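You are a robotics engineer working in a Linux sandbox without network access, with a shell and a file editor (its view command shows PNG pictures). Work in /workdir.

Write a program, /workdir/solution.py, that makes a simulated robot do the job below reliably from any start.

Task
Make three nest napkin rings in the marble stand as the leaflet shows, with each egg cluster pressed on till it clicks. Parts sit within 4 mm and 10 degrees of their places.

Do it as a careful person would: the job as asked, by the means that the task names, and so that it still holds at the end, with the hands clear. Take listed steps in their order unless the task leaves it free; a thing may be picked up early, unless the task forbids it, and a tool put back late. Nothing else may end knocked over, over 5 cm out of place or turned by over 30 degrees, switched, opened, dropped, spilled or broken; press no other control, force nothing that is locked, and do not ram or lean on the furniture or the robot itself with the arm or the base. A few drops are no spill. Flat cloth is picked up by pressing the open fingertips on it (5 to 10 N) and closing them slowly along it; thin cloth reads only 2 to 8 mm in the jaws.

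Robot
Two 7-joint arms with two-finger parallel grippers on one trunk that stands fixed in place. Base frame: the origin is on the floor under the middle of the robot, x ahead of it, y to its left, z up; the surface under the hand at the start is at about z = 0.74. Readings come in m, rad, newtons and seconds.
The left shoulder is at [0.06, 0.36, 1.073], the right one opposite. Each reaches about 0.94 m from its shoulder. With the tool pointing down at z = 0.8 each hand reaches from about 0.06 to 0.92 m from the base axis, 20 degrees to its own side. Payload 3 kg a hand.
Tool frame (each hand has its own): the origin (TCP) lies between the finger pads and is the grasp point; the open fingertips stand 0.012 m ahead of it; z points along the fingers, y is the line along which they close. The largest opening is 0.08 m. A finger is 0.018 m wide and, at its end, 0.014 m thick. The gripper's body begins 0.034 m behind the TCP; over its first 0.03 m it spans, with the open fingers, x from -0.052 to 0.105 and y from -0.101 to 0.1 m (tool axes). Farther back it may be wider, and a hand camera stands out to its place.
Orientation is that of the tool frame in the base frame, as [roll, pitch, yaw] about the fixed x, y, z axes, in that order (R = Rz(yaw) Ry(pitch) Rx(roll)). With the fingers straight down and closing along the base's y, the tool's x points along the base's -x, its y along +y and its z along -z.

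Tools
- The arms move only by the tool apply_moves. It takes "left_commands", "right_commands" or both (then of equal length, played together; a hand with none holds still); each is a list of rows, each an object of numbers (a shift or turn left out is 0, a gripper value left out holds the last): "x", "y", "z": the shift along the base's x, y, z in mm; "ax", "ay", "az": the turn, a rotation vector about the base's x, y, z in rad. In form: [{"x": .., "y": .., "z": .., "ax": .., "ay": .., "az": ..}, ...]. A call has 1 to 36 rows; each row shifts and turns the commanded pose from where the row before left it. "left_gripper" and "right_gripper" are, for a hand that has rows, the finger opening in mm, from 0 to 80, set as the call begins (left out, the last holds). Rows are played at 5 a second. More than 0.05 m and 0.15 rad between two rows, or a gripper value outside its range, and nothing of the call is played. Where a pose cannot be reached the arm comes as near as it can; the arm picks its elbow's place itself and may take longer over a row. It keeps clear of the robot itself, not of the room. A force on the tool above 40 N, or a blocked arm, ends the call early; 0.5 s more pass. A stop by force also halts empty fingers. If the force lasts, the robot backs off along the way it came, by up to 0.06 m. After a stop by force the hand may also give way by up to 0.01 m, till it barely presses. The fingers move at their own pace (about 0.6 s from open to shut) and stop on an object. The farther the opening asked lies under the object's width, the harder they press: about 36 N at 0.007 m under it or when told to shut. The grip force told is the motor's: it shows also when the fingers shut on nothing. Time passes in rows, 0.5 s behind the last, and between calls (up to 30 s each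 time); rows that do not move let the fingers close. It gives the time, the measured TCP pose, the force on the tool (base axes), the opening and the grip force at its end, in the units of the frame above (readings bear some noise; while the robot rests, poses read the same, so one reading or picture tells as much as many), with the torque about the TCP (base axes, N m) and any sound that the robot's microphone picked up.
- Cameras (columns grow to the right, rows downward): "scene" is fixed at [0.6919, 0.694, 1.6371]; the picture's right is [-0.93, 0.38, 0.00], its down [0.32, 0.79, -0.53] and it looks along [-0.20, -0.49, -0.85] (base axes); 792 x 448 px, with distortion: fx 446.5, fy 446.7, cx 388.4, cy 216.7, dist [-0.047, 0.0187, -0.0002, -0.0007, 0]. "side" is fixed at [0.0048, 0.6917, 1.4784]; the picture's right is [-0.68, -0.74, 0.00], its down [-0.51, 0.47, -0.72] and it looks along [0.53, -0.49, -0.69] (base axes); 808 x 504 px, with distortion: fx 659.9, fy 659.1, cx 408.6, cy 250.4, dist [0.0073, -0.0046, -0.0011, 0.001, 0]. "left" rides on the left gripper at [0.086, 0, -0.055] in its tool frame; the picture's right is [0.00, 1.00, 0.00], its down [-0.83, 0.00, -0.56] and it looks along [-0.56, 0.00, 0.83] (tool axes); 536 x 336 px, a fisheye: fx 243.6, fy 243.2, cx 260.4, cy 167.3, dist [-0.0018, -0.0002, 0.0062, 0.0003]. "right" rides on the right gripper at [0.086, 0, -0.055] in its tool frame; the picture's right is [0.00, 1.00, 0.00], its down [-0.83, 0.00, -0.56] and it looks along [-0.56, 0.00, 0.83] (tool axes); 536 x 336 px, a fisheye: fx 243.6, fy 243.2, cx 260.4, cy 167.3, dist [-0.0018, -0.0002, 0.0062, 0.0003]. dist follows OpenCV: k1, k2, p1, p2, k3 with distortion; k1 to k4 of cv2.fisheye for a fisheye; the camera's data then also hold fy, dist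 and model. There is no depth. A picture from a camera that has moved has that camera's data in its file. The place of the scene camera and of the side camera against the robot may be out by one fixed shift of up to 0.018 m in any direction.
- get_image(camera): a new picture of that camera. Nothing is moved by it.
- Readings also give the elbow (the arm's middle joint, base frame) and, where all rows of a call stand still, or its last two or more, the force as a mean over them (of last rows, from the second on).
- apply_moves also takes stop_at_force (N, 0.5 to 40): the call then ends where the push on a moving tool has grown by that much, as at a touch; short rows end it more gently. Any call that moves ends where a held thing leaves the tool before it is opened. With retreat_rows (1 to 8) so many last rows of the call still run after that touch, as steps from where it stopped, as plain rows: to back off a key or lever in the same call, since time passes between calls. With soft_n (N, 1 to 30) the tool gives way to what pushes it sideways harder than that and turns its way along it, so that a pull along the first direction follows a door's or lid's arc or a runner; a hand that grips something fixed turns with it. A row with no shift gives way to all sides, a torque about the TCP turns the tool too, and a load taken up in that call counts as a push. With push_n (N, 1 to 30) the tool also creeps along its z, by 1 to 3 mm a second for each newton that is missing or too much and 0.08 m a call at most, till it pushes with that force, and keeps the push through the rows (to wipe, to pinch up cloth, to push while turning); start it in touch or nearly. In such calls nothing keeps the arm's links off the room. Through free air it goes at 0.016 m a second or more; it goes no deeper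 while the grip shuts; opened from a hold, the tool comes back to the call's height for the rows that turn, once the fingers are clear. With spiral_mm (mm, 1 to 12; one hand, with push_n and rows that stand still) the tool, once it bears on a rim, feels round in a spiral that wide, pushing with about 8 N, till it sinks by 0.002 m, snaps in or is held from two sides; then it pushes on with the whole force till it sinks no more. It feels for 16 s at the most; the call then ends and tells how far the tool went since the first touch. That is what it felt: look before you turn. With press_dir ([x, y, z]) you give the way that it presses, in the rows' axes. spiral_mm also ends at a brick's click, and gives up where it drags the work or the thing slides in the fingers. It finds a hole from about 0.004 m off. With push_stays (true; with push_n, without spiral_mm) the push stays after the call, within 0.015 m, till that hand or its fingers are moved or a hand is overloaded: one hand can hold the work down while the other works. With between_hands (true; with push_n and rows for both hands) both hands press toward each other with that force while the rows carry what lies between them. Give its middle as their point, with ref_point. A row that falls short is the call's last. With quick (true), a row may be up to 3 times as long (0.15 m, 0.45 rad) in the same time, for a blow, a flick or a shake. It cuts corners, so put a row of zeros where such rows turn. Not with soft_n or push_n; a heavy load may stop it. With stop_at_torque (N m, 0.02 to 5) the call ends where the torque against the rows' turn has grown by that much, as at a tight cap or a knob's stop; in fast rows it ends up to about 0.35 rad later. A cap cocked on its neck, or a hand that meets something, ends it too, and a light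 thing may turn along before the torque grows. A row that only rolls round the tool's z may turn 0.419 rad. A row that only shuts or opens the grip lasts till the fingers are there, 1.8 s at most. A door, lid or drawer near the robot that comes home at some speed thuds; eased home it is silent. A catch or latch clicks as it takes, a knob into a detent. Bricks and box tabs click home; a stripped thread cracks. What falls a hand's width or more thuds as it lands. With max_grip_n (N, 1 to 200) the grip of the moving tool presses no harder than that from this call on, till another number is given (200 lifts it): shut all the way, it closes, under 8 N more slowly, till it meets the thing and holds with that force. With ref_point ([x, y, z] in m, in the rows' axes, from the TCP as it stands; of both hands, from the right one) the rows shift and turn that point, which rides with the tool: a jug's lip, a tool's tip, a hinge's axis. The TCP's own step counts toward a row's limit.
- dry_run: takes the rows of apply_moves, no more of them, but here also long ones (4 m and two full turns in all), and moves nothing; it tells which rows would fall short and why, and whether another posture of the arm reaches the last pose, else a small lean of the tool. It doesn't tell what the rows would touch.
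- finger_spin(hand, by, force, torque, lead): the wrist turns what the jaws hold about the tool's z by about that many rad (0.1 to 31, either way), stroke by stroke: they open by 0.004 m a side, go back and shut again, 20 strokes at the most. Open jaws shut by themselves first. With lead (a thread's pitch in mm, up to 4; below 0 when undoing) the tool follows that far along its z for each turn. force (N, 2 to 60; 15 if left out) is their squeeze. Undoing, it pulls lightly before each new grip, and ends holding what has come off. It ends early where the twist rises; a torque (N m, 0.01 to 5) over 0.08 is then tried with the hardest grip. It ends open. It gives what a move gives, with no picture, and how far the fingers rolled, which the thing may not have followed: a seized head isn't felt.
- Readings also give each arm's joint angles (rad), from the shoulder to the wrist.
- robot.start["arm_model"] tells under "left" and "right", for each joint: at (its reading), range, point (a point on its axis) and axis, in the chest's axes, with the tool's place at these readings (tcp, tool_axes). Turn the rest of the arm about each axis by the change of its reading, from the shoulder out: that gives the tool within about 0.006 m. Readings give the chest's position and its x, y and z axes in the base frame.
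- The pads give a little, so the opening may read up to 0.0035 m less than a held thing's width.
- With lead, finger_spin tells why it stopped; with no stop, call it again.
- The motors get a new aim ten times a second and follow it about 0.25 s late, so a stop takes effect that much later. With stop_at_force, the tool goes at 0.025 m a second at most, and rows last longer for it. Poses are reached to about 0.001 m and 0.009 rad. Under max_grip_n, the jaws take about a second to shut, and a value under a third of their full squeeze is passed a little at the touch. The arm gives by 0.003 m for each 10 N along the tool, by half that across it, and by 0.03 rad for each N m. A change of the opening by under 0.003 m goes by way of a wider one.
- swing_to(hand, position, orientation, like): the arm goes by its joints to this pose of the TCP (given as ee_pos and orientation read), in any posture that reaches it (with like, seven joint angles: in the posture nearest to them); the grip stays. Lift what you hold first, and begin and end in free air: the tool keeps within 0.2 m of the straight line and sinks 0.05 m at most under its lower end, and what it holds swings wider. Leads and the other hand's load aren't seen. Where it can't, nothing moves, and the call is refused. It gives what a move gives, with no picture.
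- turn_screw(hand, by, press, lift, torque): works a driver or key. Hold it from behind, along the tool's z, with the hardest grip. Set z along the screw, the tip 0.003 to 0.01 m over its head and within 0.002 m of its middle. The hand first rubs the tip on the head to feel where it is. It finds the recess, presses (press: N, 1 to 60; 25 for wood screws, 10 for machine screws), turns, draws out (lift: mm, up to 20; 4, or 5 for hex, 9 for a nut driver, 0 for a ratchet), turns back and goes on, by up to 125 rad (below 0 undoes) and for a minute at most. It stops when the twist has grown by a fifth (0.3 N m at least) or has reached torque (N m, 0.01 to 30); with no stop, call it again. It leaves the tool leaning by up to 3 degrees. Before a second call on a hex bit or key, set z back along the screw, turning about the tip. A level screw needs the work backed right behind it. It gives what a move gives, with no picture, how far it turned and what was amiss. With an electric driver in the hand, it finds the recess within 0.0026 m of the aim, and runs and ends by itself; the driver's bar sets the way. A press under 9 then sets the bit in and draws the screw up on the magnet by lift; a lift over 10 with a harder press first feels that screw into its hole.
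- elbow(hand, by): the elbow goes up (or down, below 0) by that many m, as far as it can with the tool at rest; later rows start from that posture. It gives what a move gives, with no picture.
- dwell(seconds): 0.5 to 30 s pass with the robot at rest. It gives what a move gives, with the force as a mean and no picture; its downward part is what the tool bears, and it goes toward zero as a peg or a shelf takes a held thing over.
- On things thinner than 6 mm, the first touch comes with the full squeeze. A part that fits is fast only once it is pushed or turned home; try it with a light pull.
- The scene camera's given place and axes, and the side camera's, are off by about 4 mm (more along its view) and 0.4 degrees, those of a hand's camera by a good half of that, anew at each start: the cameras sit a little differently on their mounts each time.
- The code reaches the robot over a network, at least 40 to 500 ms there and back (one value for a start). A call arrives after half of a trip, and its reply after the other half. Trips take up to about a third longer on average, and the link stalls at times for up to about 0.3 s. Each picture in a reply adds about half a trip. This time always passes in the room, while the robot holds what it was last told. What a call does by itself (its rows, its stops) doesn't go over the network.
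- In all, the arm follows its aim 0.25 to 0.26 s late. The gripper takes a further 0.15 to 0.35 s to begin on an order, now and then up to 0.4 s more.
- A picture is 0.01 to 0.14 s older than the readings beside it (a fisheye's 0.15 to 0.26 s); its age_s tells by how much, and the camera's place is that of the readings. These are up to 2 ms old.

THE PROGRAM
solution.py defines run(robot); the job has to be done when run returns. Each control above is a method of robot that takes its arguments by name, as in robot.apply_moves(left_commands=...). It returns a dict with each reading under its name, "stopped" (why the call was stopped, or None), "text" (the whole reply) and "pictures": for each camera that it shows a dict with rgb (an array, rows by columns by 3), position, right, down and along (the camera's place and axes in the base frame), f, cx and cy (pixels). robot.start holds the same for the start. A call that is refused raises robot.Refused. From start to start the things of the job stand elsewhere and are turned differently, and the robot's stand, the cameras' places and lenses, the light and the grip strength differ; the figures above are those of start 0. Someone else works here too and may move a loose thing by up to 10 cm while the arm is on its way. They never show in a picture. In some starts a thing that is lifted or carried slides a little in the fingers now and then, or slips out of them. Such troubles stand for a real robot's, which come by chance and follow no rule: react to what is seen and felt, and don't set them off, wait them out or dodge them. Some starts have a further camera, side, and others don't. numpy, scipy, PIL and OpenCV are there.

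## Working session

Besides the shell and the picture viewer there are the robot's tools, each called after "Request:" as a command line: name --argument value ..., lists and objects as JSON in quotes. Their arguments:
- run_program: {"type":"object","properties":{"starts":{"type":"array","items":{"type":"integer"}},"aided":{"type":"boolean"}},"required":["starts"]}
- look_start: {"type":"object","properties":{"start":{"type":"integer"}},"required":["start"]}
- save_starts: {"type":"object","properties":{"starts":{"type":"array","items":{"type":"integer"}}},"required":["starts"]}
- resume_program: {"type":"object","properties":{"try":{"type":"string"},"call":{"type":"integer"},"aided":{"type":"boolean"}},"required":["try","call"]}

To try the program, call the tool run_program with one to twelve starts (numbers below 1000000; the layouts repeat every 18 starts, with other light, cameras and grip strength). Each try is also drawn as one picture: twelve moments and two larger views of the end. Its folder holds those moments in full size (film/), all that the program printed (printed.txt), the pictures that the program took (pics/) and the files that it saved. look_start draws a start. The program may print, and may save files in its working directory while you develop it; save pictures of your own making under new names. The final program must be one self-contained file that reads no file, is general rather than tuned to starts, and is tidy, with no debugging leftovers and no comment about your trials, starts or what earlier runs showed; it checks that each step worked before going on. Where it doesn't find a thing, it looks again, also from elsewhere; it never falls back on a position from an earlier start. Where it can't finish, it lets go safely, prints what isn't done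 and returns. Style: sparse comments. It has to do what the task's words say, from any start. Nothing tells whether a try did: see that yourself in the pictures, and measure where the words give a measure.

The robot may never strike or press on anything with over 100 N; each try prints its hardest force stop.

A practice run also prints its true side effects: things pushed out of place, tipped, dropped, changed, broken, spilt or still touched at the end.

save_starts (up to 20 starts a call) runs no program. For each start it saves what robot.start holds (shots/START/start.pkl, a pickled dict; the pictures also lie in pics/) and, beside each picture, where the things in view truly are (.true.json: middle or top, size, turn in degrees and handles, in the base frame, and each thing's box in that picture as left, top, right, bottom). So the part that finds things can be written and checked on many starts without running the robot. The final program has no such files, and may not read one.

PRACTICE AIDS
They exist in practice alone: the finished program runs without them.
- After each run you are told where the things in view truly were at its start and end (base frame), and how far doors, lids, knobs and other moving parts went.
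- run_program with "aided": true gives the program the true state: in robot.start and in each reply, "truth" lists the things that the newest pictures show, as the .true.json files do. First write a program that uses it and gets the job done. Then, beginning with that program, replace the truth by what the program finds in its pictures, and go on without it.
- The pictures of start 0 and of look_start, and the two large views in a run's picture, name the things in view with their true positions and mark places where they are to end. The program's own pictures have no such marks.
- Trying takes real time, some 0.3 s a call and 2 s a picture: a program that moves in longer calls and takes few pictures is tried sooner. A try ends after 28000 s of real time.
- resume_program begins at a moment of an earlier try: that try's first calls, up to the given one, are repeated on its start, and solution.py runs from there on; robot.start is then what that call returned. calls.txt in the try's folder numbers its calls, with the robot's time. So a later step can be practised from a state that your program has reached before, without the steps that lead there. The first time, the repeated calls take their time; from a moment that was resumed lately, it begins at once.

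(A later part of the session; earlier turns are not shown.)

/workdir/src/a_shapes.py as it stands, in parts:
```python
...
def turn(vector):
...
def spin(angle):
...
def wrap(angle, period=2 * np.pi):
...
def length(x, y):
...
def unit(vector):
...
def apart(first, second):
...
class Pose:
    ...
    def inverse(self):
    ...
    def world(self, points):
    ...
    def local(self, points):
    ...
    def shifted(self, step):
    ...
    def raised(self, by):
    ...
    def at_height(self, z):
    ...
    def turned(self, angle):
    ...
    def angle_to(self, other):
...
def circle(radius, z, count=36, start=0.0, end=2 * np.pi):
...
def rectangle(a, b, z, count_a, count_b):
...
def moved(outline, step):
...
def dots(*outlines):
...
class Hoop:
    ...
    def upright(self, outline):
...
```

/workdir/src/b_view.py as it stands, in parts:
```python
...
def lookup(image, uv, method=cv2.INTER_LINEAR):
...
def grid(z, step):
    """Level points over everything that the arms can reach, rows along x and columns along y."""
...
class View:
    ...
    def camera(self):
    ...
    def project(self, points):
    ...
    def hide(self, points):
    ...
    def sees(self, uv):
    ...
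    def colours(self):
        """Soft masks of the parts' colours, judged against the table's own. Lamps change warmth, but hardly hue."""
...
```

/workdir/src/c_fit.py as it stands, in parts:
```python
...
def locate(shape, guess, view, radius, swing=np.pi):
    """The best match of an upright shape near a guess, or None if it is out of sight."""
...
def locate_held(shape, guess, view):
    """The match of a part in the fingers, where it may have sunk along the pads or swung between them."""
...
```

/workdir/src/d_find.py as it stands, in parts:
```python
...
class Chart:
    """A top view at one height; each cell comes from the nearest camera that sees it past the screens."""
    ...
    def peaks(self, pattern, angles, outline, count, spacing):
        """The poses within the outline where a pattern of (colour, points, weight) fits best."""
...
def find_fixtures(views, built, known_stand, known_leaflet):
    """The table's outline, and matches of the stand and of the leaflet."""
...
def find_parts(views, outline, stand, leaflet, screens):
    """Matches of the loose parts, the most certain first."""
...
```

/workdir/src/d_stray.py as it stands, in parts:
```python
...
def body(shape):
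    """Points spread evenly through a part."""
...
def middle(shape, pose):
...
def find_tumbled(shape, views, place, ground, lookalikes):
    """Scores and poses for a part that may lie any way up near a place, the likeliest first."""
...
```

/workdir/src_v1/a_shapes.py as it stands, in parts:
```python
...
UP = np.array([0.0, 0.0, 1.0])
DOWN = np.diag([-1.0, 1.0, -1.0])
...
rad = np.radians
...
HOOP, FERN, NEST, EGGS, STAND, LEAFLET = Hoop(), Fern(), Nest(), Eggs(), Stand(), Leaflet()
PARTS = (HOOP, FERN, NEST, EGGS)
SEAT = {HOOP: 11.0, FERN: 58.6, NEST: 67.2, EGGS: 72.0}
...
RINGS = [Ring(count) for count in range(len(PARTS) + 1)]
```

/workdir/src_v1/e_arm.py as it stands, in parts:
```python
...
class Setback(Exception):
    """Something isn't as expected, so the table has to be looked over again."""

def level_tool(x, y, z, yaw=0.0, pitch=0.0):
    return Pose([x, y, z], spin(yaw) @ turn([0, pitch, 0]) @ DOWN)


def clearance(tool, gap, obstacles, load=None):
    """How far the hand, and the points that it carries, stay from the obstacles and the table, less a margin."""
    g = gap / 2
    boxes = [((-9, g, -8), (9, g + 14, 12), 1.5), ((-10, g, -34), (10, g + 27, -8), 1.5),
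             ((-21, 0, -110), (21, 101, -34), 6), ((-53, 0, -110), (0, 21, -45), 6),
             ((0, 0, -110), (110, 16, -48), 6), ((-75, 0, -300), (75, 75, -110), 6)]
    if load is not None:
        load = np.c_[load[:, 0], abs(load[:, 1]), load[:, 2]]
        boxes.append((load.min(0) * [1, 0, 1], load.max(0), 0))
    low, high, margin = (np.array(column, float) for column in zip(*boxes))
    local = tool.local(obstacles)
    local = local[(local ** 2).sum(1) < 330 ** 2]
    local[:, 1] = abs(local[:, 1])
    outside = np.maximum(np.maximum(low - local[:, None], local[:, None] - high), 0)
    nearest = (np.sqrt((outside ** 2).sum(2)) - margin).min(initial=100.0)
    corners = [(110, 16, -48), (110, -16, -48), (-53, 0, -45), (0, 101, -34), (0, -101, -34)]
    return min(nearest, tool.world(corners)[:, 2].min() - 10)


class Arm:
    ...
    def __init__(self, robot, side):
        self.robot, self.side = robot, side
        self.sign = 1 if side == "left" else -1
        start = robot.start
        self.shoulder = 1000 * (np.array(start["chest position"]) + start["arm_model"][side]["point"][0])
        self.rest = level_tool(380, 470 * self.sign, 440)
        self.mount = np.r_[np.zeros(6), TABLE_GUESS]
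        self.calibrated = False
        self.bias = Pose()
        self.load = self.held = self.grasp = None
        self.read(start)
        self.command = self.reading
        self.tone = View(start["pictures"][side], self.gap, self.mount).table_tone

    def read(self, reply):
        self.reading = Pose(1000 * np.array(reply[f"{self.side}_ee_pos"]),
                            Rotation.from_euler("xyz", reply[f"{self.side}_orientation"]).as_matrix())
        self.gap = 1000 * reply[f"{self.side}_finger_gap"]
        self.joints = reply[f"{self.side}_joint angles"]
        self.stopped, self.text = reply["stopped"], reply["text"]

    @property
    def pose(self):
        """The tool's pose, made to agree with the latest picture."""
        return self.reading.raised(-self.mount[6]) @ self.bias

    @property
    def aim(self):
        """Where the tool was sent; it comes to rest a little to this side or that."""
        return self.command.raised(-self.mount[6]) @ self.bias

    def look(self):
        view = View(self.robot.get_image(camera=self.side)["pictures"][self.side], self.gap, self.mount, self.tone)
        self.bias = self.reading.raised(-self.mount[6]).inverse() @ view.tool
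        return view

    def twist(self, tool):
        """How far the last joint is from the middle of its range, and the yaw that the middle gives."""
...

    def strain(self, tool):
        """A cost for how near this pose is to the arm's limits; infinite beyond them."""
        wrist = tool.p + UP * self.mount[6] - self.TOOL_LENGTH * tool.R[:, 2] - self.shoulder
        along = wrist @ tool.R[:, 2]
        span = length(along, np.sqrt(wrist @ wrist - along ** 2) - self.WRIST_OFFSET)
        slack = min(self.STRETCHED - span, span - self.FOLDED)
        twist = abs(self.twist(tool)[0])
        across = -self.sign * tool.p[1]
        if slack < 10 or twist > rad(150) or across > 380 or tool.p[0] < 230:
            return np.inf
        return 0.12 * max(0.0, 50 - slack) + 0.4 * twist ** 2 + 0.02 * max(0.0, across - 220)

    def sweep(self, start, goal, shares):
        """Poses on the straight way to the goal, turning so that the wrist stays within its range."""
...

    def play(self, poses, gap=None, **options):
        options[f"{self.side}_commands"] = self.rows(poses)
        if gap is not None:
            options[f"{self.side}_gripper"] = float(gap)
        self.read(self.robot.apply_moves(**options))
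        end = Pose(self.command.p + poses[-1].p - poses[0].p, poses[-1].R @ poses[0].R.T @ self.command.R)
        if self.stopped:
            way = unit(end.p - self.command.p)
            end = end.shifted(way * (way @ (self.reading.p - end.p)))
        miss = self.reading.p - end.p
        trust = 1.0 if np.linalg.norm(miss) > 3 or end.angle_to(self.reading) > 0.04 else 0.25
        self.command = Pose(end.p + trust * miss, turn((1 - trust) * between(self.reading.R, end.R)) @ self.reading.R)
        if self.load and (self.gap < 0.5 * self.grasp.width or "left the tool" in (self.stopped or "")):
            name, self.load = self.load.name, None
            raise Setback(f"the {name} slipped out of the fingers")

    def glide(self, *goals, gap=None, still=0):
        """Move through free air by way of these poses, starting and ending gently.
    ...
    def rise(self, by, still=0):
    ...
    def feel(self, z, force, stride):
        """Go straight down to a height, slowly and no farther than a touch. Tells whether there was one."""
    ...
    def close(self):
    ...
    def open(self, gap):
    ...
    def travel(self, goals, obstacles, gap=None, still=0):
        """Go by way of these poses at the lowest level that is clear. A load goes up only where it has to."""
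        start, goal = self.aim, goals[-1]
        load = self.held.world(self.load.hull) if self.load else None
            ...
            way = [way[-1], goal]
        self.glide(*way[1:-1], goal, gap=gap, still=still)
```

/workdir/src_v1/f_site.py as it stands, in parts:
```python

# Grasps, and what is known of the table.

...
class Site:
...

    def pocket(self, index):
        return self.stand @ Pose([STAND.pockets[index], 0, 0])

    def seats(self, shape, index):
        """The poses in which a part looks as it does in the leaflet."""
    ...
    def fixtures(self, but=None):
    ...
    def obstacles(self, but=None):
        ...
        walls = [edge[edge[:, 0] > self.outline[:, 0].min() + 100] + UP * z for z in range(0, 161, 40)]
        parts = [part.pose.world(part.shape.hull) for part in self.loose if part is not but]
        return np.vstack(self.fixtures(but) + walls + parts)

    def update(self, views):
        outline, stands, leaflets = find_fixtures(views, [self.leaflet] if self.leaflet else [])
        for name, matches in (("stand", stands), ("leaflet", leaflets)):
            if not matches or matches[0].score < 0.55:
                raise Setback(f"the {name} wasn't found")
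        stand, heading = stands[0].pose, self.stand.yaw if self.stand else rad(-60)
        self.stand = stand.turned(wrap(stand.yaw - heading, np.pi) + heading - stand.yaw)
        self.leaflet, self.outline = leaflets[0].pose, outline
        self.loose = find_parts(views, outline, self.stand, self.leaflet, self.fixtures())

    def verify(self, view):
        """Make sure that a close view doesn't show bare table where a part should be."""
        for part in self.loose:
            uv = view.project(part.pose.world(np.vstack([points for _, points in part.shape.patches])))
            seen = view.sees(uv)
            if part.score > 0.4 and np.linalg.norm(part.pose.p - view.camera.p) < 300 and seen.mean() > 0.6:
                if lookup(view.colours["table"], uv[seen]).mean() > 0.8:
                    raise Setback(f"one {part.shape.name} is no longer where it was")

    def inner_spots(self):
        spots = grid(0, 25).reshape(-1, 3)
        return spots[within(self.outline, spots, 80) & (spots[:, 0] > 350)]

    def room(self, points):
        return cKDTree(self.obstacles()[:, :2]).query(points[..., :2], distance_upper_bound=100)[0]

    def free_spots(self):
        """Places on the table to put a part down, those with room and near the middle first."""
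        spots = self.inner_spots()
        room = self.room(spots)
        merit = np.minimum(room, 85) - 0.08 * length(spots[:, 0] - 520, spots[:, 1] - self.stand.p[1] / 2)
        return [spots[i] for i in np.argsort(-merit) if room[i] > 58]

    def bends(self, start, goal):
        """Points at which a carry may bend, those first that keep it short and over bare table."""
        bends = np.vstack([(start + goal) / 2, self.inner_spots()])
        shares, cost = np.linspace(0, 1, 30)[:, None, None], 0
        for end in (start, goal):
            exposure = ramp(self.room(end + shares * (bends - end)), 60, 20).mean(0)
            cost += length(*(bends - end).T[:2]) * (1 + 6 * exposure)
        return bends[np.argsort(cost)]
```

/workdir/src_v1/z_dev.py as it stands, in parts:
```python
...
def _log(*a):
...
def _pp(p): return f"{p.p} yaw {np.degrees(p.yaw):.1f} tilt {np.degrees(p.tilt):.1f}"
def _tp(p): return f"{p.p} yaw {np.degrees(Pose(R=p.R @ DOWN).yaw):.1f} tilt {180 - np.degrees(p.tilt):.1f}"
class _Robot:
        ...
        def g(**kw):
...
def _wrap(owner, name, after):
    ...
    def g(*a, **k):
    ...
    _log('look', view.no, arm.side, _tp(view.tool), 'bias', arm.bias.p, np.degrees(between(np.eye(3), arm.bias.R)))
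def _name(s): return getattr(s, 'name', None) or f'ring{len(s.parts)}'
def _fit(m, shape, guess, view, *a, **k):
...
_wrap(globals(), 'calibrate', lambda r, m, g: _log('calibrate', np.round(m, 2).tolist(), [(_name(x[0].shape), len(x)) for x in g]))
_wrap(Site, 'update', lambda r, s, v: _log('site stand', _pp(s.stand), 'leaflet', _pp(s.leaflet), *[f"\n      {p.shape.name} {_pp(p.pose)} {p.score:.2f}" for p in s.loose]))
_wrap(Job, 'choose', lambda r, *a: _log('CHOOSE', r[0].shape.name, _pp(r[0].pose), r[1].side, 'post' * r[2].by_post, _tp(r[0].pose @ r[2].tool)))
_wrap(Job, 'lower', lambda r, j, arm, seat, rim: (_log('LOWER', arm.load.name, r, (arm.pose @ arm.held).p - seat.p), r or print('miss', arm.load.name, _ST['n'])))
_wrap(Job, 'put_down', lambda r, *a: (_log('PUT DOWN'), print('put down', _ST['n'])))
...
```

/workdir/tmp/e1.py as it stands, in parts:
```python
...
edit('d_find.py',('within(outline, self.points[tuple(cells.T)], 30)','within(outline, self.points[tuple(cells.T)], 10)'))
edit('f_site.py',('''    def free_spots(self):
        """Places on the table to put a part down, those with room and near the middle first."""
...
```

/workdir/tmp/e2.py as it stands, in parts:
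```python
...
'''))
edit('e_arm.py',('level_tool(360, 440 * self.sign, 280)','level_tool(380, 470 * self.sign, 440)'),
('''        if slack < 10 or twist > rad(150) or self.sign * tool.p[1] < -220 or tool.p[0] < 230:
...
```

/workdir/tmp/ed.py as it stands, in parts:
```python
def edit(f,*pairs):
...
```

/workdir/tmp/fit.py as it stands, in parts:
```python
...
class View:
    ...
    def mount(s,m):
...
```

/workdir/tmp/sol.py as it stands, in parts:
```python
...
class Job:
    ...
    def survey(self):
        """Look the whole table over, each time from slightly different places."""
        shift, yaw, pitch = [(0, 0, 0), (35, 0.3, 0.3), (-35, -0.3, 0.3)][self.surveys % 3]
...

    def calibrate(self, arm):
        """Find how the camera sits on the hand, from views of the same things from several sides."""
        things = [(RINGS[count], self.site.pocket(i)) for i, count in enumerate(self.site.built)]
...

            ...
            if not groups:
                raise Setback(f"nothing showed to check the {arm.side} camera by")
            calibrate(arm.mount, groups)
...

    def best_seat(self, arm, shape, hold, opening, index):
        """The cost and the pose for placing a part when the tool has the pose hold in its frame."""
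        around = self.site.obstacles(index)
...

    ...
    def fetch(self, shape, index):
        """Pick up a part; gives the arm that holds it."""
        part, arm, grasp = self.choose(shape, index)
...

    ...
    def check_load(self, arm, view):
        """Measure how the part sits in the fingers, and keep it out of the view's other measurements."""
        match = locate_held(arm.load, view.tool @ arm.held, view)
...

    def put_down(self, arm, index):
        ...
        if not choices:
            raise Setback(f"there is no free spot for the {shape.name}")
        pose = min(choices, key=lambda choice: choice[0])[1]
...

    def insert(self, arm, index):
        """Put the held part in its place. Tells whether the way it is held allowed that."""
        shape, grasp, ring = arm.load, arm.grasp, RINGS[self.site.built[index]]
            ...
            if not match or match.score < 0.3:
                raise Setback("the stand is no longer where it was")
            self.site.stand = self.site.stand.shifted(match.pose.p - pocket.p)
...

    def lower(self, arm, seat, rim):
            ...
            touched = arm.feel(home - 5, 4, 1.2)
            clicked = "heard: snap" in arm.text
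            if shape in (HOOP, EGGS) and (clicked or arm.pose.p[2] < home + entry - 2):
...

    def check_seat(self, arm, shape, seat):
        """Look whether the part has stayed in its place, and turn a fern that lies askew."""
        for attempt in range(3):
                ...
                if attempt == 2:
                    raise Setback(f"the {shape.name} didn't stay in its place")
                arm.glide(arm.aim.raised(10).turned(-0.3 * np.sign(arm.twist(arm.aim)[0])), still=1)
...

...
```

```bash
cd /workdir/tmp; python - <<'E'
from ed import *
edit('e_arm.py',
('''def level_tool(''','''HAND_CORNERS = np.array([(110, 16, -48), (110, -16, -48), (-53, 21, -45), (-53, -21, -45),
                         *itertools.product((-21, 21), (-101, 101), [-34])], float)
HOVER = 125.0


def fingertips(gap):
    return np.array([(x, s * (gap / 2 + y), 12) for x in (-9, 9) for s in (-1, 1) for y in (0, 14)])


def level_tool('''),
('''    if load is not None:
        load = np.c_''','''    headroom = tool.world(HAND_CORNERS)[:, 2].min() - 8
    if load is not None:
        headroom = min(headroom, tool.world(load)[:, 2].min() + 2)
        load = np.c_'''),
('''    nearest = (np.sqrt((outside ** 2).sum(2)) - margin).min(initial=100.0)
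    corners = [(110, 16, -48), (110, -16, -48), (-53, 0, -45), (0, 101, -34), (0, -101, -34)]
    return min(nearest, tool.world(corners)[:, 2].min() - 10)
''','''    return (np.sqrt((outside ** 2).sum(2)) - margin).min(initial=headroom)
'''),
('''        self.load = self.held = self.grasp = None
''','''        self.load = self.held = self.grasp = None
        self.failed = []
'''),
('''    def strain(self, tool):
        """A cost for how near this pose is to the arm's limits; infinite beyond them."""
        wrist = tool.p + UP * self.mount[6] - self.TOOL_LENGTH * tool.R[:, 2] - self.shoulder
        along = wrist @ tool.R[:, 2]
        span = length(along, np.sqrt(wrist @ wrist - along ** 2) - self.WRIST_OFFSET)
''','''    def wrist(self, tool):
        flange = tool.p - self.TOOL_LENGTH * tool.R[:, 2]
        aside = (self.shoulder - UP * self.mount[6] - flange) @ tool.R[:, :2]
        return flange + self.WRIST_OFFSET * tool.R[:, :2] @ unit(aside)

    def strain(self, tool):
        """A cost for how near this pose is to the arm's limits; infinite beyond them, and where it has failed before."""
        if any(apart(tool.p, other.p) < 20 and tool.angle_to(other) < 0.15 for other in self.failed):
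            return np.inf
        span = np.linalg.norm(self.wrist(tool) + UP * self.mount[6] - self.shoulder)
'''),
('''    def play(self, poses''','''    def manages(self, tool, obstacles):
        """Whether the joints allow a steeply leaning pose, with the wrist clear of everything."""
        wrist = self.wrist(tool)
        if np.linalg.norm(obstacles - wrist, axis=1).min(initial=wrist[2]) < 90:
            return False
        rows = self.rows(self.sweep(self.aim, tool.at_height(HOVER), np.linspace(0, 1, 7)) + [tool])
        return f"{self.side} hand would fall short" not in self.robot.dry_run(**{f"{self.side}_commands": rows})

    def expect(self, tool, tolerance):
        if np.linalg.norm(self.pose.p - tool.p) > tolerance or self.pose.angle_to(tool) > 0.1:
            self.failed.append(tool)
            raise Setback(f"the {self.side} hand didn't get to where it was sent")

    def play(self, poses'''),
('''            name, self.load = self.load.name, None
            raise''','''            name = self.load.name
            self.open(self.grasp.width + 14)
            raise'''),
('''        self.glide(*way[1:-1], goal, gap=gap, still=still)
''','''        self.glide(*way[1:-1], goal, gap=gap, still=still)
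        self.expect(goal, 8)
'''))
open('/workdir/src/f_grasp.py','w').write('''

# Grasps.

class Grasp:
    """The tool's pose in a part's frame as it comes in and once it has closed.

    The two differ in a skewed grasp, where the closing fingers turn the part. An interim grasp only serves to put
    the part down again, and rest is the part's pose on the table then.
    """

    def __init__(self, width, opening, closed, cost, skew=0.0, interim=False, rest=Pose()):
        self.width, self.opening, self.closed, self.cost, self.interim, self.rest = width, opening, closed, cost, interim, rest
        self.tool = Pose(R=spin(skew)) @ closed


def from_above(width, opening, tips, yaws, aside=0.0, skew=0.0, interim=False):
    """Grasps of an upright part, with the fingertips that far above its foot."""
    for yaw, pitch in itertools.product(rad(yaws), rad([0, -12, 12, -22, 22])):
        contact = level_tool(0, 0, tips + 5 * np.cos(pitch) + 9 * abs(np.sin(pitch)), yaw, pitch)
        cost = 20 * abs(pitch) + (8 + 8 * abs(skew) if skew else 0)
        yield Grasp(width, opening, contact @ Pose([0, aside, -7]), cost, skew, interim)


GRASPS = {
    HOOP: [*from_above(22, 46, 32, [0, 180]), *from_above(4, 24, 50, np.arange(0, 360, 30), interim=True)],
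    FERN: [grasp for skew, opening in ((0, 34), (-25, 52), (25, 52), (-47, 70), (47, 70))
           for grasp in from_above(17, opening, 1.5, [90, 270], skew=rad(skew))],
    NEST: [*from_above(49.5, 70, 2.5, np.arange(0, 360, 20))],
    EGGS: [*from_above(27.5, 50, 10.5, [30, 150, 270], aside=2.3), *from_above(27.5, 50, 10.5, [90, 210, 330], aside=-2.3)],
}

# For tumbled parts: the middle, direction and width of each pinch.
PINCHES = {
    HOOP: [(UP * HOOP.middle, turn([0, a, 0])[:, 0], 47.8) for a in rad(np.arange(-45, 46, 15))]
    + [(point, np.array([0.0, 1.0, 0.0]), 22) for point in dots(HOOP.upright(circle(20, 0, 10)))],
    FERN: [(UP * 4.3, np.array([1.0, 0.0, 0.0]), 17)],
    NEST: [(UP * 10, spin(a)[:, 0], 49.5) for a in rad(np.arange(0, 180, 15))],
    EGGS: [(centre * [share, share, 1], spin(a) @ unit(centre * [1, 1, 0]), width)
           for centre in EGGS.centres for share, a, width in ((0.25, 0, 27.5), (-0.5, np.pi / 2, 31))],
}

# The axes with which a part can be stood on the table, how far from upright it still settles so, and a cost.
SETTLING = {
    HOOP: [(UP, rad(17), 0), ((0, 1, 0), rad(40), 35), ((0, -1, 0), rad(40), 35)],
    FERN: [(UP, rad(50), 0)],
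    NEST: [(UP, rad(80), 0)],
    EGGS: [(UP, rad(35), 0)],
}

# Directions, in the tool's frame, that may point up.
LEANS = np.array([(turn([roll, 0, 0]) @ turn([0, pitch, 0]) @ DOWN)[2]
                  for roll in rad(np.arange(-24, 25, 3)) for pitch in rad(np.arange(-48, 49, 1.5))])


def best_rest(shape, closed, opening):
    """A cost, and the pose in which to let go of a part that is held so, for it to settle upright."""
    ups = LEANS @ closed.R.T
    foot = (shape.hull @ ups.T).min(0)
    free = (closed.world(HAND_CORNERS) @ ups.T).min(0) > foot + 10
    free &= (closed.world(fingertips(opening)) @ ups.T).min(0) > foot + 1
    costs = []
    for axis, tolerance, extra in SETTLING[shape]:
        share = np.arccos(np.clip(ups @ axis, -1, 1)) / tolerance
        costs.append(extra + np.where(share < 1, 20 * share, 70 + share))
    cost = np.where(free, np.min(costs, axis=0) + 3 * np.arccos(-LEANS[:, 2]), np.inf)
    best = cost.argmin()
    R = Rotation.align_vectors(UP, ups[best])[0].as_matrix()
    return cost[best], Pose([*-(R @ body(shape).mean(0))[:2], -foot[best]], R)


def pinches(shape, pose, ground):
    """Interim grasps of a part that lies any way up, with the fingers closing nearly level."""
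    for (centre, direction, width), sign in itertools.product(PINCHES[shape], (1, -1)):
        closing, opening = sign * pose.R @ direction, width + 18
        if abs(closing[2]) > 0.5:
            continue
        across = unit(np.cross(UP, closing))
        steep = np.c_[across, closing, np.cross(across, closing)]
        for pitch, x, z in itertools.product(rad(np.arange(-48, 49, 4)), (0, -4, 4), (8, 4)):
            tool = Pose(pose.world(centre), steep @ turn([0, pitch, 0])) @ Pose([-x, 0, -z])
            tips = tool.world(fingertips(opening))
            if (tips[:, 2] - ground(tips)).min() > 1.2 and tool.world(HAND_CORNERS)[:, 2].min() > 9:
                closed = pose.inverse() @ tool
                cost, rest = best_rest(shape, closed, opening)
                cost += 3 * abs(pitch) + 25 * abs(closing[2]) ** 2 + 0.3 * abs(x) + 0.3 * (z - 4)
                yield Grasp(width, opening, closed, cost, interim=True, rest=rest)


def cheapest(candidates, bound, cost):
    """The least cost and its candidate. The bound is a quick estimate that never exceeds the cost."""
    best = np.inf, None
    for estimate, candidate in sorted(((bound(candidate), candidate) for candidate in candidates), key=lambda pair: pair[0]):
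        if estimate >= best[0]:
            break
        best = min(best, (cost(candidate), candidate), key=lambda pair: pair[0])
    return best


def crowding(tool, opening, obstacles):
    """A cost for how near the hand comes to things on its way down to this pose; infinite if it would touch."""
    near = obstacles[length(*(obstacles - tool.p).T[:2]) < 220]
    room = clearance(tool, opening, np.vstack([near - UP * z for z in (0, 15, 40)]))
    return max(0.0, 10 - room) if room > 1 else np.inf
''')
span('f_site.py','# Grasps, and what','    def pocket','''# What is known of the table.

class Part:
    """A loose part. It is sure if it has lain there from the start, or has been seen from close by."""

    def __init__(self, shape, pose, sure=True):
        self.shape, self.pose, self.sure = shape, pose, sure

    @property
    def hull(self):
        return self.pose.world(self.shape.hull)

    @property
    def tumbled(self):
        return self.pose.tilt > 0.15 or abs(self.pose.p[2]) > 5


class Site:
    def __init__(self):
        self.stand = self.leaflet = self.outline = self.chart = None
        self.loose = []
        self.built = [0] * len(STAND.pockets)

    def vacancies(self, shape):
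        """The pockets that still lack a part of this shape."""
        return [index for index, count in enumerate(self.built) if count <= PARTS.index(shape)]

    def stock(self, shape):
        """The likeliest loose parts of a shape, no more than are still needed."""
        parts = sorted((part for part in self.loose if part.shape is shape), key=lambda part: not part.sure)
        return parts[:len(self.vacancies(shape))]

    def lacks(self, shape):
        return sum(part.sure for part in self.stock(shape)) < len(self.vacancies(shape))

''')
edit('f_site.py',("parts = [part.pose.world(part.shape.hull) for part in self.loose if part is not but]\n        return np.vstack(self.fixtures(but) + walls + parts)\n",
'''return np.vstack(self.fixtures(but) + walls + [part.hull for part in self.loose if part is not but])

    def berth(self):
        """Points around the stand that a load clears, in case the stand has been moved."""
        return self.stand.world(dots(*(rectangle(150 + wide, 32 + wide, RINGS[max(self.built)].top, 20, 8) for wide in (20, 60))))

    def ground(self, points, shape=None):
        """The height of the stand or the table under the points; for a shape, also that of its open seats."""
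        x, y, _ = self.stand.local(points).T
        heights = np.where((abs(x) < 150) & (abs(y) < 32), STAND.height, 0.0)
        for pocket, count in zip(STAND.pockets, self.built):
            if shape is not HOOP and shape in PARTS[count:count + 1]:
                heights[length(x - pocket, y) < 9] = SEAT[shape]
        return heights
'''))
span('f_site.py','    def update(','    def inner_spots','''    def update(self, views):
        outline, stands, leaflets = find_fixtures(views, self.built, self.stand, self.leaflet)
        for name, matches, least in (("stand", stands, 0.42 if any(self.built) else 0.6), ("leaflet", leaflets, 0.55)):
            if not matches or matches[0].score < least:
                raise Setback(f"the {name} wasn't found")
        first, known = self.stand is None, [part for part in self.loose if part.sure]
        self.stand, self.leaflet, self.outline = stands[0].pose, leaflets[0].pose, outline
        self.chart = Chart(views, 10, self.fixtures())
        self.loose = []
        for match in find_parts(views, outline, self.stand, self.leaflet, self.fixtures()):
            unmoved = any(part.shape is match.shape and not part.tumbled and apart(part.pose.p, match.pose.p) < 12 for part in known)
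            self.loose.append(Part(match.shape, match.pose, (first or unmoved) and self.lacks(match.shape)))

    def suspects(self, shape, scene):
        """Places where a missing part may be, given the scene of the last trouble."""
        pattern = [(shape.patches[0][0], dots(circle(6, 0, 8)), 1.0)]
        blobs = [pose.p for pose in self.chart.peaks(pattern, [0.0], self.outline, 40, 40)
                 if all(apart(pose.p, part.pose.p) > 45 for part in self.loose if part.sure)]
        places = [part.pose.p for part in self.stock(shape) if not part.sure] + scene
        places += sorted(blobs, key=lambda blob: sum(apart(blob, point) for point in scene))[:4]
        places += [self.pocket(index).p for index in range(len(self.built))]
        return [place for i, place in enumerate(places) if all(apart(place, other) > 30 for other in places[:i])]

    def identify(self, shape, views, place):
        """Look for a further part of a shape near a place, lying any way up, and take note of it."""
        placed = [Part(part, self.pocket(i).raised(SEAT[part])) for i, count in enumerate(self.built) for part in PARTS[:count]]
        known = [part for part in self.loose + placed if part.sure and apart(part.pose.p, place) < 220]
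        pale = (HOOP, EGGS)
        lookalikes = [part.hull for part in known if part.shape is shape or shape in pale and part.shape in pale]
        lookalikes += [self.stand.world(STAND.hull)] * (shape in pale)
        for score, pose in find_tumbled(shape, views, place, lambda points: self.ground(points, shape), lookalikes):
            centre = middle(shape, pose)
            if score > 0.4 and all(np.linalg.norm(centre - middle(part.shape, part.pose)) > 15 for part in known if part.shape is shape):
                self.loose = [part for part in self.loose if part.sure or apart(part.pose.p, centre) > 35]
                return self.note(Part(shape, pose))

    def note(self, part):
        """Count a part that has fallen right into its seat as built, and any other as loose."""
        for index, count in enumerate(self.built):
            if part.shape is not EGGS and count == PARTS.index(part.shape):
                seat = min(self.seats(part.shape, index), key=part.pose.angle_to)
                askew = part.pose.tilt if part.shape is NEST else part.pose.angle_to(seat)
                if np.linalg.norm(part.pose.p - seat.p) < 3.5 and askew < rad(7):
                    self.built[index] += 1
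                    return
        if not part.tumbled:
            part.pose = Pose(part.pose.p * [1, 1, 0], spin(part.pose.yaw))
        self.loose.insert(0, part)

    def verify(self, view):
        """Make sure that a close view doesn't show bare table where the stand or a part should be."""
        things = [(STAND, self.stand, 0.3, 0.4)] + [(part.shape, part.pose, 0.6, 0.8) for part in self.loose if part.sure]
        for shape, pose, shown, bare in things:
            points = pose.world(np.vstack([points for _, points in shape.patches]))
            uv = view.project(points)
            seen = view.sees(uv) & (np.linalg.norm(points - view.camera.p, axis=1) < 300)
            if seen.mean() > shown and lookup(view.colours["table"], uv[seen]).mean() > bare:
                self.forget(pose)
                raise Setback(f"the {shape.name} is no longer where it was")

    def forget(self, pose):
        self.loose = [part for part in self.loose if part.pose is not pose]

''')
edit('f_site.py',('''        return [spots[i] for i in np.argsort(-merit) if room[i] > 58]
''','''        chosen = []
        for i in np.argsort(-merit):
            if room[i] > 58 and all(apart(spots[i], other) > 40 for other in chosen):
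                chosen.append(spots[i])
        return chosen
'''))
E
cat > /workdir/src/g_job.py <<'E'


# The job.

RELAY_COST = 25.0
ROUNDS = 14


class Job:
    def __init__(self, robot):
        self.arms = [Arm(robot, "right"), Arm(robot, "left")]
        self.site = Site()
        self.surveys = 0

    def travel(self, arm, goal, gap=None, still=0):
        for other in self.arms:
            if other is not arm and self.site.stand:
                self.park(other)
        if arm.load and apart(arm.aim.p, goal.p) > 60:
            arm.travel(self.route(arm, goal), np.vstack([self.site.obstacles(), self.site.berth()]), gap, still)
        else:
            arm.travel([goal], self.site.obstacles(), gap, still)

    def route(self, arm, goal):
        start = arm.aim
        for bend in self.site.bends(start.p, goal.p):
            share = apart(start.p, bend) / (apart(start.p, bend) + apart(bend, goal.p))
            halfway = arm.sweep(start, goal, [share])[0]
            halfway = halfway.shifted((bend - halfway.p) * [1, 1, 0])
            if arm.strain(halfway) < np.inf:
                return [halfway, goal]
        return [goal]

    def park(self, arm):
        if not arm.parked:
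            arm.travel([arm.rest], self.site.obstacles())

    def look_from(self, arm, tool, gap=None):
        self.travel(arm, tool, gap, still=1)
        return arm.look()

    def survey(self):
        """Look the whole table over, each time from slightly different places."""
        shift, yaw, pitch = [(0, 0, 0), (35, 0.3, 0.3), (-35, -0.3, 0.3)][self.surveys % 3]
        self.surveys += 1
        stations = {"right": [(680, -170), (420, -170)], "left": [(420, 130), (645, 130), (645, 430), (420, 430)]}
        views = []
        for arm in self.arms:
            for x, y in stations[arm.side]:
                tool = level_tool(x - abs(shift), y + shift, 220, yaw, pitch if x < 500 else 0)
                views.append(self.look_from(arm, tool, 80))
            self.park(arm)
        self.site.update(views)

    def calibrate(self, arm):
        """Find how the camera sits on the hand, from views of the same things from several sides."""
        things = [(RINGS[count], self.site.pocket(i)) for i, count in enumerate(self.site.built)]
        things += [(part.shape, part.pose) for part in self.site.loose if part.sure and not part.tumbled]
        places = np.array([pose.p for _, pose in things])
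        obstacles = self.site.obstacles()

        def stations(spot):
            return [level_tool(*spot[:2], z, rad(yaw), rad(pitch)) for yaw, pitch, z in
                    ((60, 0, 115), (30, -15, 135), (0, 0, 100), (-30, 20, 125), (-60, 0, 115))]

        spots = grid(0, 30).reshape(-1, 3)
        richness = np.exp(-(np.linalg.norm(spots[:, None] - places, axis=2) / 110) ** 2).sum(1)
        for spot in spots[np.argsort(-richness)]:
            if all(arm.strain(tool) < 8 and clearance(tool, 80, obstacles) > 12 for tool in stations(spot)):
                break
        else:
            raise Setback(f"there is no room to check the {arm.side} camera")
        views = []
        for tool in stations(spot):
            views.append(self.look_from(arm, tool, 80))
            self.site.verify(views[-1])
        for radius, swing in ((14, 0.1), (4, 0.02)):
            groups = []
            for shape, pose in things:
                matches = [locate(shape, pose, view, radius, swing) for view in views
                           if np.linalg.norm(view.camera.p - pose.p) < 300]
                groups.append([match for match in matches if match and match.score > 0.3])
            groups = [group for group in groups if len(group) > 2]
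            if not groups:
                raise Setback(f"nothing showed to check the {arm.side} camera by")
            calibrate(arm.mount, groups)
            things = [(group[0].shape, Pose(np.mean([match.pose.p for match in group], axis=0), group[0].pose.R))
                      for group in groups]
        arm.calibrated = True

    def examine(self, shape, place):
        """Look at a place from several sides for a part that is missing."""
        obstacles = self.site.obstacles()

        def stations(arm):
            for yaw, pitch, z in ((65, 0, 135), (20, 20, 135), (-20, -12, 150), (-65, 0, 135), (-120 * arm.sign, 0, 135)):
                tools = [level_tool(*(place + nearer * unit(arm.shoulder - place))[:2], z, rad(yaw), rad(pitch))
                         for nearer in (0, 60, -60, 120)]
                yield from [tool for tool in tools if arm.strain(tool) < 8 and clearance(tool, 80, obstacles) > 12][:1]

        arm = max(self.arms, key=lambda arm: sum(1 - apart(tool.p, place) / 200 for tool in stations(arm)) + arm.calibrated)
        tools = list(stations(arm))
        if len(tools) > 1:
            if not arm.calibrated:
                self.calibrate(arm)
            self.site.identify(shape, [self.look_from(arm, tool, 80) for tool in tools], place)

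    def take_stock(self):
        """Find all parts that are still needed; a tumbled one is put on its feet."""
        scene = [arm.pose.p * [1, 1, 0] for arm in self.arms if self.site.stand and not arm.parked]
        for arm in self.arms:
            if arm.load:
                self.put_down(arm)
        self.survey()
        for shape in filter(self.site.lacks, PARTS):
            for place in self.site.suspects(shape, scene):
                if self.site.lacks(shape):
                    self.examine(shape, place)
        for part in self.site.loose:
            if part.tumbled and self.set_right(part):
                raise Setback(f"a tumbled {part.shape.name} has been put down anew")

    def set_right(self, part):
        """Pinch a tumbled part and put it down as nearly upright as the hand allows, if there is a way to."""
        obstacles = np.vstack([self.site.obstacles(), part.pose.world(body(part.shape))])

        def bound(way):
            arm, grasp = way
            return arm.strain(part.pose @ grasp.tool) + grasp.cost + 4 * (not arm.calibrated)

        def cost(way):
            arm, grasp = way
            tool = part.pose @ grasp.tool
            total = bound(way) + crowding(tool, grasp.opening, obstacles)
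            return total if total < np.inf and arm.manages(tool, obstacles) else np.inf

        _, way = cheapest(itertools.product(self.arms, pinches(part.shape, part.pose, self.site.ground)), bound, cost)
        if way:
            arm, grasp = way
            if not arm.calibrated:
                self.calibrate(arm)
            self.travel(arm, (part.pose @ grasp.tool).at_height(HOVER + part.pose.p[2]), grasp.opening)
            arm.glide((part.pose @ grasp.tool).raised(60))
            self.grip(arm, part, grasp)
            self.put_down(arm)
        return bool(way)

    def best_seat(self, arm, shape, hold, opening):
        """The cost and the pose for placing a part when the tool has the pose hold in its frame."""
        index = self.site.vacancies(shape)[0]
        around = self.site.obstacles(index)
        return cheapest(self.site.seats(shape, index), lambda seat: arm.strain(seat @ hold),
                        lambda seat: arm.strain(seat @ hold) + crowding(seat @ hold, opening, around))

    def best_way(self, parts):
        """The cost, and the part, arm and grasp, for filling the next place. One that needs a regrasp costs more."""
        def bound(way):
            part, arm, grasp = way
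            return (arm.strain(part.pose @ grasp.tool) + grasp.cost + RELAY_COST * grasp.interim
                    + 0.005 * np.linalg.norm(arm.pose.p - part.pose.p))

        def cost(way):
            part, arm, grasp = way
            tool = part.pose @ grasp.tool
            if arm.strain(tool.at_height(HOVER)) == np.inf:
                return np.inf
            taking = bound(way) + crowding(tool, grasp.opening, obstacles[part])
            if taking == np.inf or grasp.interim:
                return taking
            return taking + min(RELAY_COST, self.best_seat(arm, part.shape, grasp.closed, grasp.width + 14)[0])

        obstacles = {part: self.site.obstacles(part) for part in parts}
        return cheapest([(part, arm, grasp) for part in parts for arm in self.arms for grasp in GRASPS[part.shape]], bound, cost)

    def fetch(self, shape):
        """Pick up a part; gives the arm that holds it."""
        parts = [part for part in self.site.stock(shape) if not part.tumbled]
        for _ in range(4):
            _, way = self.best_way(parts)
            if not way:
                break
            part, arm, grasp = way
            if self.approach(arm, part, grasp):
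                self.grip(arm, part, grasp)
                return arm
        raise Setback(f"no {shape.name} was found that a hand can take")

    def approach(self, arm, part, grasp):
        """Come down over a part in two stages, with a look at each. Tells whether the grasp still suits."""
        if not arm.calibrated:
            self.calibrate(arm)
        tool = planned = part.pose @ grasp.tool
        for height in (HOVER, planned.p[2] + (50 if part.shape is HOOP else 42)):
            view = self.look_from(arm, tool.at_height(height), grasp.opening)
            match = locate(part.shape, part.pose, view, 14, 0.25)
            if not match or match.score < 0.3:
                self.site.forget(part.pose)
                raise Setback(f"the {part.shape.name} is no longer where it was")
            part.pose = match.pose
            self.site.verify(view)
            tool = part.pose @ grasp.tool
            if tool.angle_to(planned) > 0.3 or crowding(tool, grasp.opening, self.site.obstacles(part)) == np.inf:
                return False
        return True

    def grip(self, arm, part, grasp):
        tool = part.pose @ grasp.tool
        arm.glide(tool.at_height(arm.aim.p[2]))
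        touched = arm.feel(tool.p[2], 4, 3.0)
        self.site.forget(part.pose)
        arm.expect(tool, 4)
        if touched:
            arm.rise(1.2)
        arm.close()
        if abs(arm.gap - grasp.width) > 3:
            arm.open(grasp.opening)
            arm.failed.append(tool)
            raise Setback(f"the fingers didn't get hold of the {part.shape.name}")
        nominal = grasp.closed.inverse()
        along_pads = arm.pose.local(part.pose.p) - nominal.p
        arm.load, arm.grasp, arm.held = part.shape, grasp, nominal.shifted(along_pads * [1, 0, 1])
        arm.rise(12)

    def check_load(self, arm, view):
        """Measure how the part sits in the fingers, and keep it out of the view's other measurements."""
        match = locate_held(arm.load, view.tool @ arm.held, view)
        if match.edge > 0.25:
            arm.held = view.tool.inverse() @ match.pose
        view.hide((view.tool @ arm.held).world(arm.load.hull))
        return match.edge > 0.25

    def free_place(self, arm):
        """A pose on the table for the held part, if possible one from which it can go straight to its seat."""
        shape, grasp, obstacles = arm.load, arm.grasp, self.site.obstacles()
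        heading, choices, tried = (arm.pose @ arm.held @ grasp.rest.inverse()).yaw, [], 0
        for spot in self.site.free_spots():
            before = len(choices)
            for angle in rad(np.arange(-135, 181, 45)):
                pose = Pose(spot, spin(heading + angle))
                tool = pose @ grasp.rest @ grasp.closed
                cost = max(arm.strain(tool), arm.strain(tool.raised(35))) + crowding(tool, grasp.opening, obstacles)
                if cost < np.inf:
                    onward = self.best_way([Part(shape, pose)])[0]
                    choices.append((cost + abs(angle) + (onward if onward < RELAY_COST else 100), pose, tool))
            tried += len(choices) > before
            if tried > 20 or sum(choice[0] < 100 for choice in choices) > 5:
                break
        for _, pose, tool in sorted(choices, key=lambda choice: choice[0]):
            if tool.tilt > rad(155) or arm.manages(tool, obstacles):
                return pose
        raise Setback(f"there is no free spot for the {shape.name}")

    def put_down(self, arm):
        shape, grasp, pose = arm.load, arm.grasp, self.free_place(arm)
        self.check_load(arm, self.look_from(arm, (pose @ grasp.rest @ grasp.closed).raised(35)))
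        tool = pose @ grasp.rest @ arm.held.inverse()
        arm.glide(tool.raised(12))
        if not arm.feel(tool.p[2] - 8, 3, 1.5):
            arm.failed.append(tool)
            raise Setback(f"the {shape.name} didn't come to rest on the table")
        arm.open(grasp.opening)
        arm.glide(arm.aim.at_height(shape.height + 30))
        self.site.loose.insert(0, Part(shape, pose, sure=grasp.rest.tilt == 0))

    def insert(self, arm):
        """Put the held part in its place. Tells whether the way it is held allowed that."""
        shape, grasp, index = arm.load, arm.grasp, self.site.vacancies(arm.load)[0]
        ring = RINGS[self.site.built[index]]
        for side in (1, -1):
            pocket = self.site.pocket(index)
            cost, seat = self.best_seat(arm, shape, arm.held.inverse(), grasp.width + 14)
            if grasp.interim or cost == np.inf:
                return False
            tool = seat.at_height(ring.top + 18) @ arm.held.inverse()
            aside = tool.R[:, 1] * side * (24 if shape in (HOOP, FERN) else 0)
            view = self.look_from(arm, tool.shifted(aside).raised(8 * (shape is not HOOP)))
            if not self.check_load(arm, view) or (view.tool @ arm.held).tilt > 0.2:
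                return False
            match = locate(ring, pocket, view, 11, 0.04)
            if not match or match.score < 0.3:
                raise Setback("the stand is no longer where it was")
            self.site.stand = self.site.stand.shifted(match.pose.p - pocket.p)
            seat = seat.shifted(match.pose.p - pocket.p)
            if shape is HOOP:
                askew = wrap(match.pose.yaw - pocket.yaw)
                self.site.stand, seat = self.site.stand.turned(askew), seat.turned(askew)
            if self.lower(arm, seat, ring.top):
                arm.open(grasp.width + 14)
                arm.rise(45, still=1)
                if shape is not EGGS:
                    self.check_seat(arm, shape, seat)
                self.site.built[index] += 1
                return True
            arm.rise(15)
        return False

    def lower(self, arm, seat, rim):
        """Feel the held part past the rim of its pocket or the tip of its post, and home. Eggs are home at the click."""
        shape, tool = arm.load, seat @ arm.held.inverse()
        entry, home = rim - seat.p[2], tool.p[2]
        arm.glide(tool.raised(entry + 8))
        for offset in (0, 0, 0.6, -0.6) if shape is HOOP else (0, 0):
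            arm.glide(tool.shifted(seat.R[:, 1] * offset).raised(entry + 4))
            touched = arm.feel(home - 5, 4, 1.2)
            clicked = "heard: snap" in arm.text
            if shape in (HOOP, EGGS) and (clicked or arm.pose.p[2] < home + entry - 2):
                arm.feel(home - 7, 12 if shape is EGGS else 8, 1.0)
                clicked |= "heard: snap" in arm.text
            if clicked if shape is EGGS else touched and abs(arm.pose.p[2] - home) < 3.5:
                return True
            arm.glide(arm.aim.at_height(home + entry + 4))
        return False

    def check_seat(self, arm, shape, seat):
        """Look whether the part has stayed in its place, and turn a fern that lies askew."""
        for attempt in range(3):
            match = locate(shape, seat, arm.look(), 6, 0.3)
            if not match or match.score < 0.3:
                if attempt == 2:
                    raise Setback(f"the {shape.name} didn't stay in its place")
                arm.glide(arm.aim.raised(10).turned(-0.3 * np.sign(arm.twist(arm.aim)[0])), still=1)
            elif shape is FERN and seat.angle_to(match.pose) > rad(3.5) and attempt < 2:
                tool = Pose(seat.p, match.pose.R) @ arm.grasp.closed
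                arm.glide(tool.at_height(arm.aim.p[2]))
                arm.feel(tool.p[2], 3, 3.0)
                arm.close()
                arm.glide((seat @ arm.grasp.closed).at_height(arm.aim.p[2]), still=1)
                arm.open(arm.grasp.width + 14)
                arm.rise(45, still=1)
            else:
                return

    def build(self):
        for shape in PARTS:
            regrasps = 0
            while self.site.vacancies(shape):
                arm = self.fetch(shape)
                if self.insert(arm):
                    regrasps = 0
                    continue
                self.put_down(arm)
                regrasps += 1
                if regrasps > 3:
                    raise Setback(f"the {shape.name} won't go into its place")

    def withdraw(self, arm):
        """Let go of what the hand holds, gently, and take it out of the way."""
        if arm.load:
            try:
                self.put_down(arm)
            except Setback:
                arm.feel(0, 3, 4.0)
                arm.open(arm.grasp.width + 14)
        self.park(arm)


def attempt(robot, *steps):
    try:
        for step in steps:
            step()
    except (Setback, robot.Refused) as trouble:
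        print(trouble)
        return False
    return True


def run(robot):
    job = Job(robot)
    for _ in range(ROUNDS):
        if attempt(robot, job.take_stock, job.build):
            break
    for arm in job.arms:
        attempt(robot, lambda: job.withdraw(arm))
    for number, count in enumerate(job.site.built, 1):
        if count < len(PARTS):
            print(f"Not done: ring {number} lacks its {', '.join(part.name for part in PARTS[count:])}.")
E
cd /workdir/tmp; python - <<'E'
from ed import *
edit('e_arm.py',('''    def look(self):''','''    @property
    def parked(self):
        return np.linalg.norm(self.pose.p - self.rest.p) < 20

    def look(self):'''))
edit('z_dev.py',
("""f"\\n      {p.shape.name} {_pp(p.pose)} {p.score:.2f}" for p in s.loose]""","""f"\\n      {p.shape.name} {_pp(p.pose)} {p.sure}" for p in s.loose]"""),
("""_wrap(Job, 'choose', lambda r, *a: _log('CHOOSE', r[0].shape.name, _pp(r[0].pose), r[1].side, 'post' * r[2].by_post, _tp(r[0].pose @ r[2].tool)))
""","""_wrap(Job, 'approach', lambda r, j, arm, part, g: _log('APPROACH', r, part.shape.name, _pp(part.pose), arm.side, 'interim' * g.interim, _tp(part.pose @ g.tool)))
_wrap(Job, 'grip', lambda r, j, arm, part, g: _log('GRIP', part.shape.name, _pp(part.pose), arm.side, 'width', g.width, 'cost', round(g.cost, 1), 'rest', _pp(g.rest), 'tool', _tp(part.pose @ g.tool)))
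def _found(r, shape, views, place, *a):
    _log('TUMBLED', shape.name, place, *[f"\\n      {s:.2f} {_pp(p)}" for s, p in r[:3]])
    print('exam', shape.name[:4], f"{r[0][0]:.2f} t{np.degrees(r[0][1].tilt):.0f}", _ST['n'])
    for v in views: _SHOTS[v.no]['fits'].append((shape.name, r[0][1].p, r[0][1].R, r[0][0]))
_wrap(globals(), 'find_tumbled', _found)
_wrap(Arm, 'manages', lambda r, arm, tool, o: _log('manages', r, arm.side, _tp(tool)))
"""),
("getattr(s, 'name', None) or f'ring{len(s.parts)}'","getattr(s, 'name', None) or (f'ring{len(s.parts)}' if hasattr(s, 'parts') else 'stand')"))
E
cd /workdir; ./build.sh; cat src/f_site.py | sed -n 30,75p
```

```text
1759 solution.py
    def stock(self, shape):
        """The likeliest loose parts of a shape, no more than are still needed."""
        parts = sorted((part for part in self.loose if part.shape is shape), key=lambda part: not part.sure)
        return parts[:len(self.vacancies(shape))]

    def lacks(self, shape):
        return sum(part.sure for part in self.stock(shape)) < len(self.vacancies(shape))

    def pocket(self, index):
        return self.stand @ Pose([STAND.pockets[index], 0, 0])

    def seats(self, shape, index):
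        """The poses in which a part looks as it does in the leaflet."""
        count = {HOOP: 2, FERN: 2, NEST: 12, EGGS: 1}[shape]
        seat = self.pocket(index).raised(SEAT[shape])
        return [seat.turned(2 * np.pi * i / count) for i in range(count)]

    def fixtures(self, but=None):
        rings = [self.pocket(i).world(RINGS[count].hull) for i, count in enumerate(self.built) if i != but]
        return [self.stand.world(STAND.hull), self.leaflet.world(LEAFLET.hull), *rings]

    def obstacles(self, but=None):
        """Points on everything, but for one loose part or the ring in one pocket. The table's far edges count as walls."""
        if self.leaflet is None:
            return np.zeros((0, 3))
        edge = dots(*(line([*a, 0], [*b, 0], int(apart(a, b) / 15) + 1)
                      for a, b in zip(self.outline, np.roll(self.outline, 1, axis=0))))
        walls = [edge[edge[:, 0] > self.outline[:, 0].min() + 100] + UP * z for z in range(0, 161, 40)]
        return np.vstack(self.fixtures(but) + walls + [part.hull for part in self.loose if part is not but])

    def berth(self):
        """Points around the stand that a load clears, in case the stand has been moved."""
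        return self.stand.world(dots(*(rectangle(150 + wide, 32 + wide, RINGS[max(self.built)].top, 20, 8) for wide in (20, 60))))

    def ground(self, points, shape=None):
        """The height of the stand or the table under the points; for a shape, also that of its open seats."""
        x, y, _ = self.stand.local(points).T
        heights = np.where((abs(x) < 150) & (abs(y) < 32), STAND.height, 0.0)
        for pocket, count in zip(STAND.pockets, self.built):
            if shape is not HOOP and shape in PARTS[count:count + 1]:
                heights[length(x - pocket, y) < 9] = SEAT[shape]
        return heights

    def update(self, views):
        outline, stands, leaflets = find_fixtures(views, self.built, self.stand, self.leaflet)
        for name, matches, least in (("stand", stands, 0.42 if any(self.built) else 0.6), ("leaflet", leaflets, 0.55)):
```

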